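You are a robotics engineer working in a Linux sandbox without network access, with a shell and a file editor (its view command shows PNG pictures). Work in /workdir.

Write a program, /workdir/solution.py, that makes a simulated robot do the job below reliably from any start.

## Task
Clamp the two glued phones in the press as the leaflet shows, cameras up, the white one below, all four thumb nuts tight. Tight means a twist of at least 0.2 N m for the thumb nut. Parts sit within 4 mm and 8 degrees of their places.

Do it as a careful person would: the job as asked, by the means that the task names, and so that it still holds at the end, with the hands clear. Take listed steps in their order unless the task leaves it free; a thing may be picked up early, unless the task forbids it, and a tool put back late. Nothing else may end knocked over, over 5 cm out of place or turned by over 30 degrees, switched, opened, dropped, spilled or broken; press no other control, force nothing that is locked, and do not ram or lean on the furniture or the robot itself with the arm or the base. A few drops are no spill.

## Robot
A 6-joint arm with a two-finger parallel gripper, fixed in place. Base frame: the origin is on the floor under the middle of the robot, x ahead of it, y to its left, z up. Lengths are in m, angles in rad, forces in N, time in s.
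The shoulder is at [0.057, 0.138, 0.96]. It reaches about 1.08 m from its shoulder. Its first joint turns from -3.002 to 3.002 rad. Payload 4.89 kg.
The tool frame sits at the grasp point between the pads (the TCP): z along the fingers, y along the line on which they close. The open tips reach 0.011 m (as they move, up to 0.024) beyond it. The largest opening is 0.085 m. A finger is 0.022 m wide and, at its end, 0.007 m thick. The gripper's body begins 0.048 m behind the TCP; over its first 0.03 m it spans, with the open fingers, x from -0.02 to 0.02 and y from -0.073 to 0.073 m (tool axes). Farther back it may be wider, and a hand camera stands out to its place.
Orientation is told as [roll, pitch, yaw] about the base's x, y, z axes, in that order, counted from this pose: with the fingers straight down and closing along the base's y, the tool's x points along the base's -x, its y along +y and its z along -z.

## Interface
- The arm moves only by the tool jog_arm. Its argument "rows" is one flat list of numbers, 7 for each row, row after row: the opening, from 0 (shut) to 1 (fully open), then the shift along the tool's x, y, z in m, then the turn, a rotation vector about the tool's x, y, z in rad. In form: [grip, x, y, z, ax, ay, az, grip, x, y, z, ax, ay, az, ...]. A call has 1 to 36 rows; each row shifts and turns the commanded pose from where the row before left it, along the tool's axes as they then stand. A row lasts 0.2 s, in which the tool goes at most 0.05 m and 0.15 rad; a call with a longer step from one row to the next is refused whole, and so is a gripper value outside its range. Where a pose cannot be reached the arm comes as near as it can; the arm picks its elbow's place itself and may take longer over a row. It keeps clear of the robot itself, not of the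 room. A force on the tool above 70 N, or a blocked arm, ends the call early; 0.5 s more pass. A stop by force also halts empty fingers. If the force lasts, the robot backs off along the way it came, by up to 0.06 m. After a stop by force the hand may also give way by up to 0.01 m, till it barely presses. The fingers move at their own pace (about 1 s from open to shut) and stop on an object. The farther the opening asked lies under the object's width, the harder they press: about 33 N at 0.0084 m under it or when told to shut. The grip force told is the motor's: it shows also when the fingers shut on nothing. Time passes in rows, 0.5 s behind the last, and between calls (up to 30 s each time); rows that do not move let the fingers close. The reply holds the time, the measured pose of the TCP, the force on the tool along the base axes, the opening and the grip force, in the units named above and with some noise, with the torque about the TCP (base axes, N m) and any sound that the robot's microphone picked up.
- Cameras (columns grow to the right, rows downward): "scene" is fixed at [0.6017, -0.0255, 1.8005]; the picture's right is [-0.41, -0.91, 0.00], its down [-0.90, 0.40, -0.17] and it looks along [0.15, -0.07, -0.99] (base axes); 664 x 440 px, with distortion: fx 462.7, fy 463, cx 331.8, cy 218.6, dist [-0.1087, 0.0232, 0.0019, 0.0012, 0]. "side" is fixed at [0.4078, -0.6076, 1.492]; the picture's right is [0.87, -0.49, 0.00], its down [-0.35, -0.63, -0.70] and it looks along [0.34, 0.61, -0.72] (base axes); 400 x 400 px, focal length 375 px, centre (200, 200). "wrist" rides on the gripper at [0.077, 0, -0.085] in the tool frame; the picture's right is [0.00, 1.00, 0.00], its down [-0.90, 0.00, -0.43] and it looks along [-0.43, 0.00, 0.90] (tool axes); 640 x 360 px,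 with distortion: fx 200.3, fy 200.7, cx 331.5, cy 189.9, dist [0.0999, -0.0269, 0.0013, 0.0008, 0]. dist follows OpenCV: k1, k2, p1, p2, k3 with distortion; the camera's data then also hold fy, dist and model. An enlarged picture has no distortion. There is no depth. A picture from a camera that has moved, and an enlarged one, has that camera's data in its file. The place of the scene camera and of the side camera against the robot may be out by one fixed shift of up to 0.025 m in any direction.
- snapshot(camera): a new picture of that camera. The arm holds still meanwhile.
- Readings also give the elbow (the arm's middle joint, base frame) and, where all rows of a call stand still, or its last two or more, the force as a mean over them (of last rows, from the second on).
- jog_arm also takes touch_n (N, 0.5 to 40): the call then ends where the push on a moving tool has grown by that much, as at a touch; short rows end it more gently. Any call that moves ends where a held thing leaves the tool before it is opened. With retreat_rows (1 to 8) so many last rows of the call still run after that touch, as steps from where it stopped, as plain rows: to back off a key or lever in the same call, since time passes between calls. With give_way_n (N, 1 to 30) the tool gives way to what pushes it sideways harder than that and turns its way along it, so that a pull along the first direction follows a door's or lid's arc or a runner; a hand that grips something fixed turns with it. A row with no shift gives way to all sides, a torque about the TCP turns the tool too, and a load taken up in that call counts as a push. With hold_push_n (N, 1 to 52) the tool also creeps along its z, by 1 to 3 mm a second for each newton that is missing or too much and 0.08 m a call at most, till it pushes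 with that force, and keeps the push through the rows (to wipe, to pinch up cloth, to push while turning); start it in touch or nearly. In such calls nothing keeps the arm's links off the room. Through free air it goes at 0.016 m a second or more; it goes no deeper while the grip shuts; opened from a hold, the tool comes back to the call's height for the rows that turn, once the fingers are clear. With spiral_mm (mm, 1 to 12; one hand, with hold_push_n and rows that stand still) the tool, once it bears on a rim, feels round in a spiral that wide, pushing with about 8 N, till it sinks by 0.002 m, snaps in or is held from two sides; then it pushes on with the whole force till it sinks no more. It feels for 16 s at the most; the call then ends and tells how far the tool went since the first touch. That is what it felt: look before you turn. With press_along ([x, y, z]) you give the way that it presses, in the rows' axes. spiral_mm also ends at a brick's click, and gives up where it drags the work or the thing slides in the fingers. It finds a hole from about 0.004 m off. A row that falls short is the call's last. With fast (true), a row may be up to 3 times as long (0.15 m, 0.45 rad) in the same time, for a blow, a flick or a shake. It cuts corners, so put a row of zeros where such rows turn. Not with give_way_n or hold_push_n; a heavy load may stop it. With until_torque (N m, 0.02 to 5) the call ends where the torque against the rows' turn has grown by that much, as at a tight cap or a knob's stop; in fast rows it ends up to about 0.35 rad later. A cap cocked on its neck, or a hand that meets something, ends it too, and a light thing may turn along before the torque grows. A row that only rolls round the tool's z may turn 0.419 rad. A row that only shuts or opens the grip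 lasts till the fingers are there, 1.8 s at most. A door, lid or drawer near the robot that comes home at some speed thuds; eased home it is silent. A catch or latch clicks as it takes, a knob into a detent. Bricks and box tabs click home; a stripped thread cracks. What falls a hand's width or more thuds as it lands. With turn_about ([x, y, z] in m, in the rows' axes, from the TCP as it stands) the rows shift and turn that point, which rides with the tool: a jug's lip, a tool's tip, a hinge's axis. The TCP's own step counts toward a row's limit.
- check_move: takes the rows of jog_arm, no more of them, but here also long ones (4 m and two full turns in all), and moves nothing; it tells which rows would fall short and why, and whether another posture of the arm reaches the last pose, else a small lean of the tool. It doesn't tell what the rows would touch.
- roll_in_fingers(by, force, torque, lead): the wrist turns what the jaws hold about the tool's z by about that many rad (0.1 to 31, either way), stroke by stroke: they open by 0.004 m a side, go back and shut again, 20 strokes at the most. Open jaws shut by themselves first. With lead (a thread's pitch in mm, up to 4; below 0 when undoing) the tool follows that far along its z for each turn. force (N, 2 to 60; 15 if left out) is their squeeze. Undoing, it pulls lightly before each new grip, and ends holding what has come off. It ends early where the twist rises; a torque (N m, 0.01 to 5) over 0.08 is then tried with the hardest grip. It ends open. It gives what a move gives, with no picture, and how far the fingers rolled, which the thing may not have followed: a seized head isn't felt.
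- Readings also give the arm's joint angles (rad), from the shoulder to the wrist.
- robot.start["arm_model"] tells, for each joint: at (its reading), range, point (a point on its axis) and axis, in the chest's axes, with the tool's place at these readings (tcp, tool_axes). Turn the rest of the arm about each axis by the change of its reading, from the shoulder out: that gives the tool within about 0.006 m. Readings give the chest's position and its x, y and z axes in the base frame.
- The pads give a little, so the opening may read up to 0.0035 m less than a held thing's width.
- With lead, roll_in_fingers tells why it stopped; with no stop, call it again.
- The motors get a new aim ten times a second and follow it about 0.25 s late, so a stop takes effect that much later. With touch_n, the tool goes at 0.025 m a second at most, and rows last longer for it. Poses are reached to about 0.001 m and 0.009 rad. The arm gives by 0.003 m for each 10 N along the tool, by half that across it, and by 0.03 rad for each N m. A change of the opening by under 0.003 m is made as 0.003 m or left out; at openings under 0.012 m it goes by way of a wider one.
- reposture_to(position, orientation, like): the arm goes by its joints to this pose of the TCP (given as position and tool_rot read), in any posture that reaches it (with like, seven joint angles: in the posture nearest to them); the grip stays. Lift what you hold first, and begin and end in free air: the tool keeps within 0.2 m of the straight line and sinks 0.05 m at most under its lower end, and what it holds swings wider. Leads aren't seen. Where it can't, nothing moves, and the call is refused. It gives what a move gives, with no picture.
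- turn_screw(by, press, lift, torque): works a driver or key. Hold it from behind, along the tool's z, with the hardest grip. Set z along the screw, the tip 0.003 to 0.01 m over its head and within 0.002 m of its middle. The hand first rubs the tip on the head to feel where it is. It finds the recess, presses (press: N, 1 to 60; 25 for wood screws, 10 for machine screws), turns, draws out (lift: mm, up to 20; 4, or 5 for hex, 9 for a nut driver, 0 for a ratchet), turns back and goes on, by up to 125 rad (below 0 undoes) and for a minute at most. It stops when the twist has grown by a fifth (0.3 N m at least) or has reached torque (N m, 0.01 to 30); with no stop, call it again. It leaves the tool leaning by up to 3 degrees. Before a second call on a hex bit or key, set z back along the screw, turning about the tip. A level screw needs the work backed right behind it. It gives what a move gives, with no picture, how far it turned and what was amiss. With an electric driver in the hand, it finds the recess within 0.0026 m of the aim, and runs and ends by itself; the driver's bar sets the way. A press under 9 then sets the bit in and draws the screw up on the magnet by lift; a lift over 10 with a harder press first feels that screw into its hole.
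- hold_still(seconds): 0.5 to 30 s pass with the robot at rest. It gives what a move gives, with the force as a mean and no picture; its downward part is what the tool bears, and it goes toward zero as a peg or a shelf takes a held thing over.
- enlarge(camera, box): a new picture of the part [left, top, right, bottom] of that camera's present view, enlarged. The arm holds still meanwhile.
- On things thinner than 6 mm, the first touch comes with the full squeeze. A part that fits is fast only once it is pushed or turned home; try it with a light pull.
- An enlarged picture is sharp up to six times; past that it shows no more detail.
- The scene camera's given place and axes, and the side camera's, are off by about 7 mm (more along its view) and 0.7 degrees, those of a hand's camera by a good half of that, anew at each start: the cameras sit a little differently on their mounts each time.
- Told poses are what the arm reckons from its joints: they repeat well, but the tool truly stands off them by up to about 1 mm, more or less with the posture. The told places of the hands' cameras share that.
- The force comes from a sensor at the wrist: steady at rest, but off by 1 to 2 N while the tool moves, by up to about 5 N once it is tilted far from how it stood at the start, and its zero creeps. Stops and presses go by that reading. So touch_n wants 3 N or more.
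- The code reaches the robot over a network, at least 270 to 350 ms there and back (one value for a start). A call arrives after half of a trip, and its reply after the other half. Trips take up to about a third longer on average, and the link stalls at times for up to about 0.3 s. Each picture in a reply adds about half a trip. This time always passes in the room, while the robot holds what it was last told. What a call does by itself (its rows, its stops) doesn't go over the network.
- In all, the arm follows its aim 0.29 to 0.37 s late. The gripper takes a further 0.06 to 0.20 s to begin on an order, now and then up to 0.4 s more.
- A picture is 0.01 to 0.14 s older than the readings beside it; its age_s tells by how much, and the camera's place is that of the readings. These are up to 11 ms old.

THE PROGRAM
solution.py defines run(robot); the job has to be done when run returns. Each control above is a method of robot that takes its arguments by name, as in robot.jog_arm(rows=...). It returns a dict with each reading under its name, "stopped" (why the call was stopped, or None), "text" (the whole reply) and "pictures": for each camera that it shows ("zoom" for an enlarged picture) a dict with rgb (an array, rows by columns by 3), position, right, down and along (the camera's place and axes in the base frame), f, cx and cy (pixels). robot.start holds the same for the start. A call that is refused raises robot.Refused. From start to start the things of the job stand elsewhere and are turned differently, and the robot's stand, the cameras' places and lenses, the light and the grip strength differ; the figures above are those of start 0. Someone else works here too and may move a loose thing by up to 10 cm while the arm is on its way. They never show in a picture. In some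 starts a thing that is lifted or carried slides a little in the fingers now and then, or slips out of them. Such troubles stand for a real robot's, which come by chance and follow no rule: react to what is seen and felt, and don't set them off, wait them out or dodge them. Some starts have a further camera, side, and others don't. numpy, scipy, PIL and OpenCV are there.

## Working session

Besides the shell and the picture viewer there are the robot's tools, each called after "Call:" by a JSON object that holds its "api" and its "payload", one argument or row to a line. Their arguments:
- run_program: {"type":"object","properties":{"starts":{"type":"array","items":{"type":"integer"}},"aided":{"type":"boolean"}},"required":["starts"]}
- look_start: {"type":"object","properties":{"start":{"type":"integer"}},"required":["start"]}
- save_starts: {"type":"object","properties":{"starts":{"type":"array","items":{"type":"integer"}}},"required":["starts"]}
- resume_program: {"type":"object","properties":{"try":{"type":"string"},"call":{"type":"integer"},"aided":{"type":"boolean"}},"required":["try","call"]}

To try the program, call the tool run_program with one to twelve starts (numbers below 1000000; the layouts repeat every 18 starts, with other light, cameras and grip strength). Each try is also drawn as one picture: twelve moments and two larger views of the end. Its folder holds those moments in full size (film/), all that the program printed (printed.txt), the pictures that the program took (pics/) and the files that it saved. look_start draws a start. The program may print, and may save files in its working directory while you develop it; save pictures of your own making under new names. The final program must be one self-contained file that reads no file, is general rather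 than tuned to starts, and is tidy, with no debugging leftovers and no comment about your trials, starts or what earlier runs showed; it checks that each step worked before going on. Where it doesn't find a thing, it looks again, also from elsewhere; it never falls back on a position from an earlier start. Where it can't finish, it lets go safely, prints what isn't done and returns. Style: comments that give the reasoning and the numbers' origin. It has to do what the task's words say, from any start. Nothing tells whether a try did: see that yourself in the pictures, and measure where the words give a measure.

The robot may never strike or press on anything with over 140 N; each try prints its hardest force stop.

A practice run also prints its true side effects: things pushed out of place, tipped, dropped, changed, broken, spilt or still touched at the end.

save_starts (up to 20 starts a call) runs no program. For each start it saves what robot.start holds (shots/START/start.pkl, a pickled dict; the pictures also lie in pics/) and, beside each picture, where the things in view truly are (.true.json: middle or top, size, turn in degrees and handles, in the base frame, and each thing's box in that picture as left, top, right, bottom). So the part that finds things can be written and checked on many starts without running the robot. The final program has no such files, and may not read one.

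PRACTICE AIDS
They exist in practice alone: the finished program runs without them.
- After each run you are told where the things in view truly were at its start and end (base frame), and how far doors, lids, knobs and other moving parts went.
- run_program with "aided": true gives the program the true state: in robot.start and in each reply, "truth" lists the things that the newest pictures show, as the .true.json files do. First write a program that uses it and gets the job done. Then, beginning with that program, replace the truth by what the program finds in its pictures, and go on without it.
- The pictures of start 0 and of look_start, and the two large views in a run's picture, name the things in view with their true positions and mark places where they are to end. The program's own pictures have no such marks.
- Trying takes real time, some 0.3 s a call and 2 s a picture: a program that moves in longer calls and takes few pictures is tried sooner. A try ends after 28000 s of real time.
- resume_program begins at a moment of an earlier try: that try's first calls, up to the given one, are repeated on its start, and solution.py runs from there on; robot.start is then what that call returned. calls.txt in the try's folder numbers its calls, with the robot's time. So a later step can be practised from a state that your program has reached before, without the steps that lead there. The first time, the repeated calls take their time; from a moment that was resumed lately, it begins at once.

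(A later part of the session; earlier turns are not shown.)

View /tmp/m2.png

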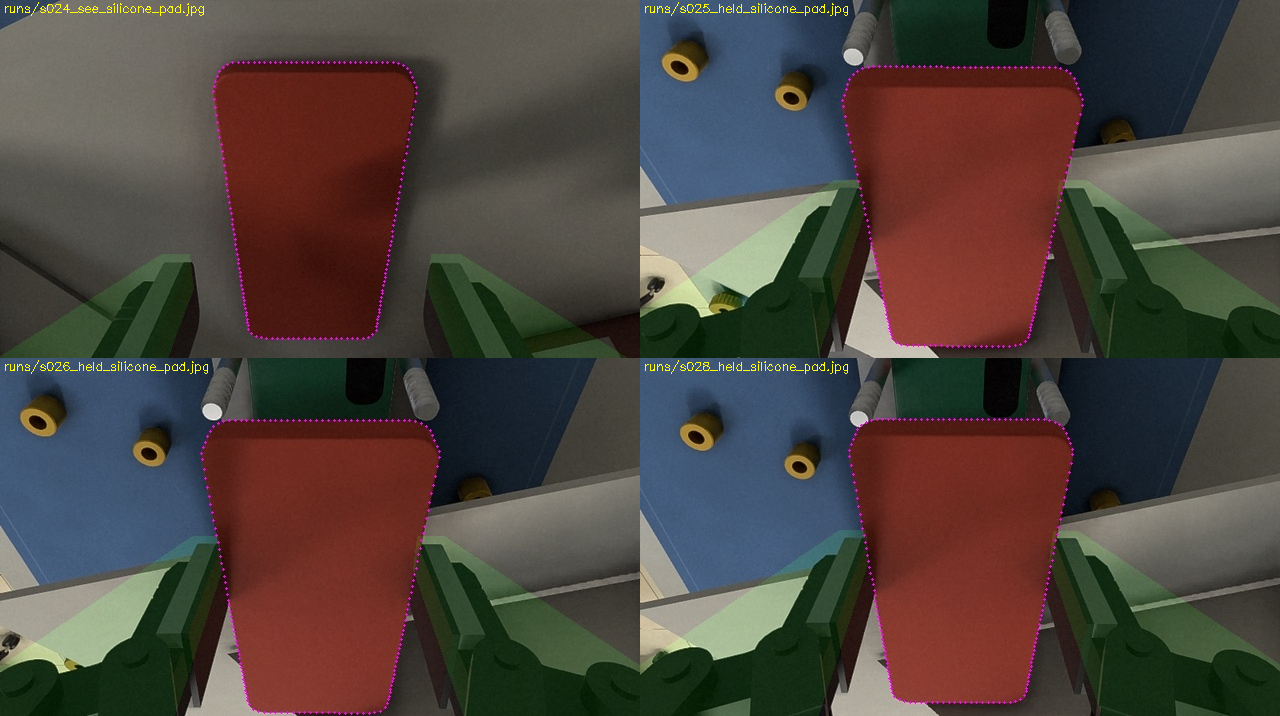

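```bash
cd /workdir && for d in runs/012_start*; do [ -f $d/log.txt ] && { echo "== $d"; grep -E "nut sunk|stroke 0|LOST" $d/log.txt | sed -E 's/stopped in row [0-9]+: the force.*got/TOUCH/' | cut -c1-150; grep -E "sight .* 0\.[0-4][0-9]* " $d/log.txt | cut -c1-100; }; done; python3 -c "
import glob,cv2,collections
print(collections.Counter(cv2.imread(f).shape for f in glob.glob('/workdir/runs/012_start7/pics/*zoom.png')))"
```

```text
== runs/012_start12
  55.1 sight stop pin 0.69 [ 0.2  0.3 -0. ] [0. 0. 0.] s006
 142.3 sight white phone 0.9 [ 0.1 -0.7  0.3] [ 0.   0.  -0.1] s014
 144.8 sight white phone 0.78 [0.3 0.4 0.6] [0. 0. 0.] s015
 168.5 sight silicone pad 1.0 [ 0.1 -0.2  0.2] [0.  0.  0.6] s017
 170.9 sight silicone pad 0.96 [-0.5  0.2  0.3] [ 0.  0. -0.] s018
 197.4 sight green phone 0.9 [-0.   0.2  0.1] [ 0.   0.  -0.8] s020
 199.9 sight green phone 0.91 [-1.3  0.3  0.1] [0.  0.  0.1] s021
 230.8 sight silicone pad 0.97 [0.5 0.1 0.2] [ 0.  0. -0.] s024
== runs/012_start14
  54.0 sight stop pin 0.67 [ 0.2 -0.5  0. ] [0. 0. 0.] s005
  56.5 sight stop pin 0.69 [ 0.2  0.1 -0. ] [0. 0. 0.] s006
  77.6 sight stop pin 0.59 [ 0.1 -1.2  0. ] [0. 0. 0.] s008
  80.1 sight stop pin 0.69 [ 0.1  0.3 -0. ] [0. 0. 0.] s009
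 105.7 sight silicone pad 0.97 [ 0.2  0.5 -0.1] [ 0.   0.  -0.2] s011
 108.3 sight silicone pad 1.0 [0.1 0.2 0.1] [0. 0. 0.] s012
 170.1 sight silicone pad 0.99 [-1.4  0.4 -0.2] [0. 0. 0.] s017
 172.7 sight silicone pad 0.95 [-0.4  0.2 -0.3] [ 0.  0. -0.] s018
 197.2 sight green phone 0.86 [ 0.2 -2.2  0. ] [0.  0.  0.1] s020
 240.7 sight silicone pad 0.88 [-0.3  0.4 -0. ] [ 0.  0. -0.] s024
 302.1 sight buffer sleeve 1.0 [ 0.1 -0.2  0. ] [0. 0. 0.] s030
 358.7 sight buffer sleeve 0.92 [ 0.2 -0.4 -0.1] [0. 0. 0.] s035
 436.0 sight buffer sleeve 0.98 [ 0.1 -0.  -0. ] [0. 0. 0.] s043
== runs/012_start16
 441.1 nut sunk 2.3 TOUCH [1.5, 0.0, 0.9]
 445.7 stroke 0 short 7.3 [-0.9  0.1] [1.3, 0.3, -0.1] [0.12, 0.2, -0.01] 0.0248  j6 2.90
 539.4 nut sunk 2.2 TOUCH [1.4, 0.1, 0.4]
 543.2 stroke 0 short 7.2 [0.1 0.2] [4.5, 1.2, 0.1] [0.06, 0.2, 0.03] 0.0264  j6 2.90
 643.7 nut sunk 2.8 TOUCH [1.7, 0.0, -2.1]
 647.5 stroke 0 short 6.3 [-0.3 -0. ] [-1.0, 2.2, -2.4] [0.01, 0.2, 0.03] 0.0248  j6 2.90
 746.8 nut sunk 3.3 TOUCH [2.4, -0.3, -2.3]
 751.2 stroke 0 short 6.1 [-0.1 -0.3] [4.5, 0.8, -0.9] [0.12, 0.12, 0.04] 0.0248  j6 2.90
  54.8 sight stop pin 0.66 [0.6 0.1 0. ] [ 0.  0. -0.] s005
  83.7 sight stop pin 0.65 [0.2 0.1 0. ] [ 0.  0. -0.] s008
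 118.4 sight silicone pad 0.97 [0.1 0.4 0.2] [0. 0. 0.] s012
 155.6 sight white phone 0.86 [0.7 0.2 0.2] [0. 0. 0.] s015
 185.5 sight silicone pad 0.94 [-0.6  0.1  0.1] [ 0.  0. -0.] s018
 245.5 sight silicone pad 0.95 [ 0.1  0.3 -0.3] [ 0.   0.  -0.1] s024
 279.9 sight press plate 0.82 [-1.5  0.1  0.2] [0.  0.  0.1] s026
 282.8 sight press plate 0.78 [0.2 0.3 0.5] [ 0.  0. -0.] s027
 309.0 sight buffer sleeve 1.0 [ 0.2 -0.   0.1] [0. 0. 0.] s030
 367.4 sight buffer sleeve 1.0 [-0.3  0.1 -0. ] [0. 0. 0.] s036
 389.9 sight buffer sleeve 1.0 [ 0.3  0.  -0.1] [0. 0. 0.] s038
 392.9 sight buffer sleeve 1.0 [-0.1  0.2  0. ] [0. 0. 0.] s039
 616.7 sight thumb nut 0.81 [ 0.3 -0.1 -0. ] [0. 0. 0.] s047
 722.0 sight thumb nut 0.84 [ 0.1 -0.1 -0. ] [0. 0. 0.] s051
== runs/012_start17
 407.9 nut sunk 2.2 TOUCH [-0.1, 0.5, -0.3]
 411.6 stroke 0 short 7.1 [-0.2 -0.4] [-3.0, -2.3, -0.9] [0.0, -0.05, 0.03] 0.0264  j6 2.90
 503.9 nut sunk 2.4 TOUCH [0.4, 0.3, -0.2]
 508.1 stroke 0 short 7.1 [0.3 0.2] [0.0, -0.7, -1.0] [0.04, 0.0, 0.03] 0.0268  j6 2.90
 601.0 nut sunk 3.3 TOUCH [0.0, 0.5, -0.2]
 605.0 stroke 0 short 6.2 [0.6 0.2] [0.0, 0.5, -1.3] [-0.12, -0.03, 0.02] 0.0252  j6 2.89
 697.7 nut sunk 3.7 TOUCH [0.1, 0.5, -0.6]
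 701.7 stroke 0 short 5.9 [ 0.7 -0.2] [-4.0, 2.9, 0.6] [-0.05, -0.01, 0.0] 0.0248  j6 2.90
  56.3 sight stop pin 0.67 [-0.2  0.3 -0. ] [0. 0. 0.] s006
 102.1 sight silicone pad 1.0 [ 0.2  0.4 -0.3] [ 0.   0.  -0.1] s011
 104.6 sight silicone pad 0.98 [0.1 0.1 0. ] [ 0.  0. -0.] s012
 138.3 sight white phone 0.94 [ 0.1 -0.2  0.2] [0. 0. 0.] s015
 162.9 sight silicone pad 0.99 [ 0.2 -0.   0.1] [ 0.   0.  -0.1] s017
 165.5 sight silicone pad 0.96 [-0.6  0.2 -0.1] [0. 0. 0.] s018
 217.4 sight silicone pad 0.96 [-0.1  0.2 -0.1] [0. 0. 0.] s024
 243.6 sight press plate 0.74 [0.  0.3 0.6] [ 0.   0.  -0.1] s027
 299.6 sight buffer sleeve 1.0 [ 0.2  0.4 -0.1] [0. 0. 0.] s032
 302.6 sight buffer sleeve 1.0 [-0.2  0.2  0. ] [0. 0. 0.] s033
 324.4 sight buffer sleeve 0.97 [-0.4  0.4 -0.1] [0. 0. 0.] s035
 327.4 sight buffer sleeve 0.99 [-0.3  0.1  0. ] [0. 0. 0.] s036
 348.6 sight buffer sleeve 1.0 [ 0.2  0.3 -0.1] [0. 0. 0.] s038
 382.1 sight thumb nut 0.75 [0.  0.1 0. ] [0. 0. 0.] s041
 384.6 sight thumb nut 0.82 [ 0.1 -0.1 -0. ] [0. 0. 0.] s042
 580.8 sight thumb nut 0.84 [ 0.1  0.  -0.1] [0. 0. 0.] s048
 675.8 sight thumb nut 0.81 [-0.   0.3 -0.1] [0. 0. 0.] s050
 678.8 sight thumb nut 0.83 [-0.3  0.2 -0.1] [0. 0. 0.] s051
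== runs/012_start2
 128.9 LOST silicone pad 0.0456 [ -1.9  -2.2 147.6] [179.9  -0.5  -0.3] stopped in row 8: the held thing left the tool; the commanded pose is now the 
 409.2 LOST silicone pad 0.0456 [-112.5 -106.6  147.5] [ 1.8e+02 -1.0e-01  4.0e-01] stopped in row 5: the held thing left the tool; the commanded pose
  52.8 sight stop pin 0.73 [ 0.2 -1.1  0. ] [0. 0. 0.] s005
  55.4 sight stop pin 0.66 [ 0.1  0.2 -0. ] [0. 0. 0.] s006
  84.8 sight stop pin 0.67 [ 0.1  0.3 -0. ] [0. 0. 0.] s009
 115.3 sight silicone pad 1.0 [0.4 0.4 0.2] [0.  0.  0.1] s011
 117.8 sight silicone pad 1.0 [-0.3  0.3  0.3] [0. 0. 0.] s012
 162.3 sight silicone pad 1.0 [0.3 0.3 0.1] [ 0.   0.  -0.2] s019
 164.9 sight silicone pad 0.96 [0.4 0.1 0. ] [ 0.  0. -0.] s020
 285.5 sight silicone pad 0.94 [0.1 0.1 0.4] [-0. -0. -0.] s032
 441.2 sight silicone pad 0.39 [2.4 0.  0. ] [0.  0.  0.2] s049
 456.2 sight silicone pad 0.41 [2.4 0.1 0. ] [0.  0.  0.3] s050
 469.7 sight silicone pad 0.4 [ 2.  -0.1 -0. ] [0.  0.  0.3] s051
== runs/012_start3
 443.6 nut sunk 1.1 TOUCH [0.3, 0.0, 1.4]
 447.6 stroke 0 short 9.4 [ 0.2 -0.1] [0.3, 0.3, 3.1] [0.03, -0.01, 0.03] 0.0252  j6 2.90
 551.0 LOST thumb nut 0.0176 [ 48.4  33.7 103.6] [-163.   -76.2   -0.2] None
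 607.8 nut sunk 3.0 TOUCH [0.7, 0.1, 0.1]
 611.7 stroke 0 short 6.4 [ 0.4 -0.1] [0.1, 2.4, -0.8] [0.06, 0.11, 0.06] 0.0249  j6 2.90
 709.0 nut sunk 3.5 TOUCH [0.2, 0.3, -0.4]
 712.8 stroke 0 short 6.0 [ 0.2 -0.2] [0.9, 3.2, -0.1] [-0.07, 0.07, 0.05] 0.0269  j6 2.90
 808.6 nut sunk 2.6 TOUCH [0.4, -0.1, 0.2]
 813.7 stroke 0 short 7.2 [ 0.6 -0.4] [0.7, 2.5, -0.6] [0.07, 0.1, 0.03] 0.0249  j6 2.90
 917.8 nut sunk 1.9 TOUCH [0.6, 0.3, -0.4]
 921.6 stroke 0 short 6.8 [-0.4 -0.2] [-2.4, 2.3, -2.1] [0.09, 0.23, 0.04] 0.0249  j6 2.90
  53.7 sight stop pin 0.66 [ 0.2 -0.6 -0. ] [0. 0. 0.] s005
 130.7 sight silicone pad 0.93 [ 0.2 -0.   0. ] [ 0.   0.  -0.1] s014
 163.3 sight white phone 0.91 [ 0.4 -0.2  0.1] [ 0.   0.  -0.1] s017
 218.7 sight green phone 0.91 [-2.7  0.2  0. ] [0. 0. 0.] s022
 250.8 sight silicone pad 1.0 [ 0.3 -1.5  0. ] [0.  0.  0.1] s025
 258.4 sight silicone pad 0.87 [ 0.2 -0.1 -0.1] [ 0.  0. -0.] s026
 283.3 sight press plate 0.9 [0.9 0.1 0.2] [ 0.   0.  -0.2] s028
 312.4 sight buffer sleeve 1.0 [-0.1  0.1 -0. ] [0. 0. 0.] s032
 341.6 sight buffer sleeve 1.0 [-0.3  0.1 -0. ] [0. 0. 0.] s035
 365.9 sight buffer sleeve 0.94 [ 0.1  0.4 -0.1] [0. 0. 0.] s037
 393.6 sight buffer sleeve 1.0 [-0.3  0.2 -0.1] [0. 0. 0.] s041
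 423.1 sight thumb nut 0.79 [ 0.1 -1.4 -0. ] [0. 0. 0.] s043
 426.2 sight thumb nut 0.85 [-0.5  0.3 -0.1] [0. 0. 0.] s044
 587.5 sight thumb nut 0.87 [-0.6  0.1 -0.1] [0. 0. 0.] s053
 685.7 sight thumb nut 0.82 [ 0.2 -1.  -0. ] [0. 0. 0.] s055
 688.7 sight thumb nut 0.83 [-0.7  0.1 -0.1] [0. 0. 0.] s056
 788.2 sight thumb nut 0.83 [ 0.3 -0.7 -0. ] [0. 0. 0.] s058
 886.7 sight thumb nut 0.68 [ 0.2  0.9 -0.1] [0. 0. 0.] s061
 889.7 sight thumb nut 0.77 [ 0.1  0.1 -0.1] [0. 0. 0.] s062
== runs/012_start5
 426.4 nut sunk 2.5 TOUCH [0.9, -0.4, 0.2]
 430.4 stroke 0 short 6.7 [-0.1 -0.1] [-0.1, -0.4, -0.3] [0.18, 0.0, 0.04] 0.0267  j6 2.90
 525.6 nut sunk 2.4 TOUCH [0.4, 0.4, 1.0]
 530.2 stroke 0 short 6.9 [0.  0.1] [-3.1, -0.6, 0.9] [0.0, 0.1, 0.04] 0.0267  j6 2.90
 624.1 nut sunk 1.8 TOUCH [0.3, 0.5, 0.8]
 627.9 stroke 0 short 7.4 [-0.4  0. ] [-0.4, 0.2, 0.5] [0.11, 0.04, 0.03] 0.0264  j6 2.89
 725.0 nut sunk 2.3 TOUCH [0.1, 0.2, 1.0]
 729.0 stroke 0 short 7.1 [-0.8  0.2] [-2.6, -0.7, 0.6] [-0.05, -0.01, 0.03] 0.0248  j6 2.90
  57.3 sight stop pin 0.65 [ 0.1 -0.1 -0. ] [0. 0. 0.] s006
  86.6 sight stop pin 0.63 [-0.   0.3 -0. ] [0. 0. 0.] s009
 117.9 sight silicone pad 0.98 [-0.4  0.1  0.3] [ 0.  0. -0.] s012
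 234.8 sight silicone pad 0.96 [ 0.1 -0.1  0.2] [0. 0. 0.] s024
 258.3 sight press plate 0.82 [ 0.2 -0.1  0.4] [ 0.  0. -0.] s026
 261.1 sight press plate 0.71 [-0.3  0.1  0.5] [0. 0. 0.] s027
 286.8 sight buffer sleeve 1.0 [ 0.1 -0.  -0. ] [0. 0. 0.] s030
 315.3 sight buffer sleeve 0.99 [ 0.1  0.5 -0.1] [0. 0. 0.] s032
 378.9 sight buffer sleeve 1.0 [-0.   0.3 -0. ] [0. 0. 0.] s039
 406.4 sight thumb nut 0.86 [ 0.2 -0.  -0.1] [0. 0. 0.] s042
 505.0 sight thumb nut 0.82 [-0.1  0.2 -0. ] [0. 0. 0.] s044
 508.0 sight thumb nut 0.86 [-0.1  0.1 -0.1] [0. 0. 0.] s045
 701.5 sight thumb nut 0.85 [ 0.1 -0.7  0. ] [0. 0. 0.] s050
== runs/012_start6
== runs/012_start7
 263.9 LOST silicone pad 0.0464 [  0.5   1.  119.7] [179.8   0.    0.6] stopped in row 4: the held thing left the tool; the commanded pose is now the 
  51.8 sight stop pin 0.62 [0.7 0.3 0. ] [0. 0. 0.] s005
  54.4 sight stop pin 0.66 [-0.   0.3 -0. ] [0. 0. 0.] s006
  76.1 sight stop pin 0.61 [0.8 0.3 0. ] [0. 0. 0.] s008
  78.7 sight stop pin 0.7 [-0.1  0.2 -0. ] [0. 0. 0.] s009
 141.0 sight white phone 0.95 [ 0.4 -1.8  0. ] [0.  0.  0.3] s014
 174.8 sight silicone pad 1.0 [0.3 0.2 0.3] [ 0.   0.  -0.1] s018
== runs/012_start8
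 104.6 LOST stop pin 0.0 [-69.1   0.   89.7] [-114.3 -136.3   -3.3] stopped in row 4: the held thing left the tool; the commanded pose is now the meas
  55.4 sight stop pin 0.63 [-0.2  0.2 -0. ] [0. 0. 0.] s006
 144.1 sight stop pin 0.68 [-0.1  0.2 -0. ] [0. 0. 0.] s018
== runs/012_start9
 452.1 nut sunk 2.7 TOUCH [-0.4, 0.2, 0.1]
 456.1 stroke 0 short 6.8 [-0.6 -0.2] [-2.1, 2.7, 0.1] [-0.03, -0.03, 0.02] 0.0249  j6 2.90
 550.0 nut sunk 2.3 TOUCH [-0.4, 0.5, -0.4]
 553.8 stroke 0 short 7.3 [-0.9  0.2] [-0.1, 1.1, -0.7] [-0.1, -0.01, 0.03] 0.0267  j6 2.89
 634.4 LOST thumb nut 0.0168 [  43.1 -144.7  137.9] [-162.6   76.9    0. ] stopped in row 5: the held thing left the tool; the commanded pose is now t
 691.7 nut sunk 3.0 TOUCH [0.1, 0.1, -0.3]
 695.6 stroke 0 short 6.3 [ 0.3 -0.3] [-2.0, 3.0, 0.4] [0.16, 0.04, 0.02] 0.0249  j6 2.90
  55.2 sight stop pin 0.71 [ 0.2 -1.4  0. ] [0. 0. 0.] s005
  82.5 sight stop pin 0.68 [ 0.1 -1.2 -0. ] [0. 0. 0.] s008
  85.0 sight stop pin 0.71 [ 0.1 -0.  -0. ] [0. 0. 0.] s009
 120.9 sight silicone pad 0.97 [ 0.1 -0.4  0.1] [0.  0.  0.2] s012
 212.2 sight green phone 0.72 [-0.6  0.3 -0.2] [0. 0. 0.] s021
 249.6 sight silicone pad 1.0 [-1.7  0.2  0.1] [0.  0.  0.4] s025
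 337.9 sight buffer sleeve 0.96 [ 0.4 -0.  -0.1] [0. 0. 0.] s034
 363.3 sight buffer sleeve 0.94 [ 0.4 -0.4 -0.1] [0. 0. 0.] s037
 366.3 sight buffer sleeve 1.0 [-0.   0.2  0. ] [0. 0. 0.] s038
 401.9 sight buffer sleeve 1.0 [-0.1  0.2  0. ] [0. 0. 0.] s041
 427.4 sight thumb nut 0.86 [ 0.9  0.2 -0. ] [0. 0. 0.] s043
 532.0 sight thumb nut 0.82 [ 0.4 -0.2 -0.1] [0. 0. 0.] s047
 626.3 sight thumb nut 0.86 [ 0.2  0.1 -0.1] [0. 0. 0.] s050
 668.1 sight thumb nut 0.84 [ 0.   0.1 -0.1] [0. 0. 0.] s058
 765.6 sight thumb nut 0.24 [ 6.5 -1.1  0. ] [0. 0. 0.] s060
 778.5 sight thumb nut 0.25 [ 6.3 -3.1  0. ] [0. 0. 0.] s061
 791.7 sight thumb nut 0.25 [ 6.4 -2.3  0. ] [0. 0. 0.] s062
 804.9 sight thumb nut 0.14 [-3.5 -1.5 -0. ] [0. 0. 0.] s063
 818.2 sight thumb nut 0.18 [-2.4 -3.1 -0. ] [0. 0. 0.] s064
 831.4 sight thumb nut 0.28 [ 5.3 -1.1  0. ] [0. 0. 0.] s065
 844.7 sight thumb nut 0.18 [-2.3 -3.2 -0. ] [0. 0. 0.] s066
 858.1 sight thumb nut 0.15 [-3.2 -2.5 -0. ] [0. 0. 0.] s067
Counter({(358, 640, 3): 30, (441, 664, 3): 8})
```

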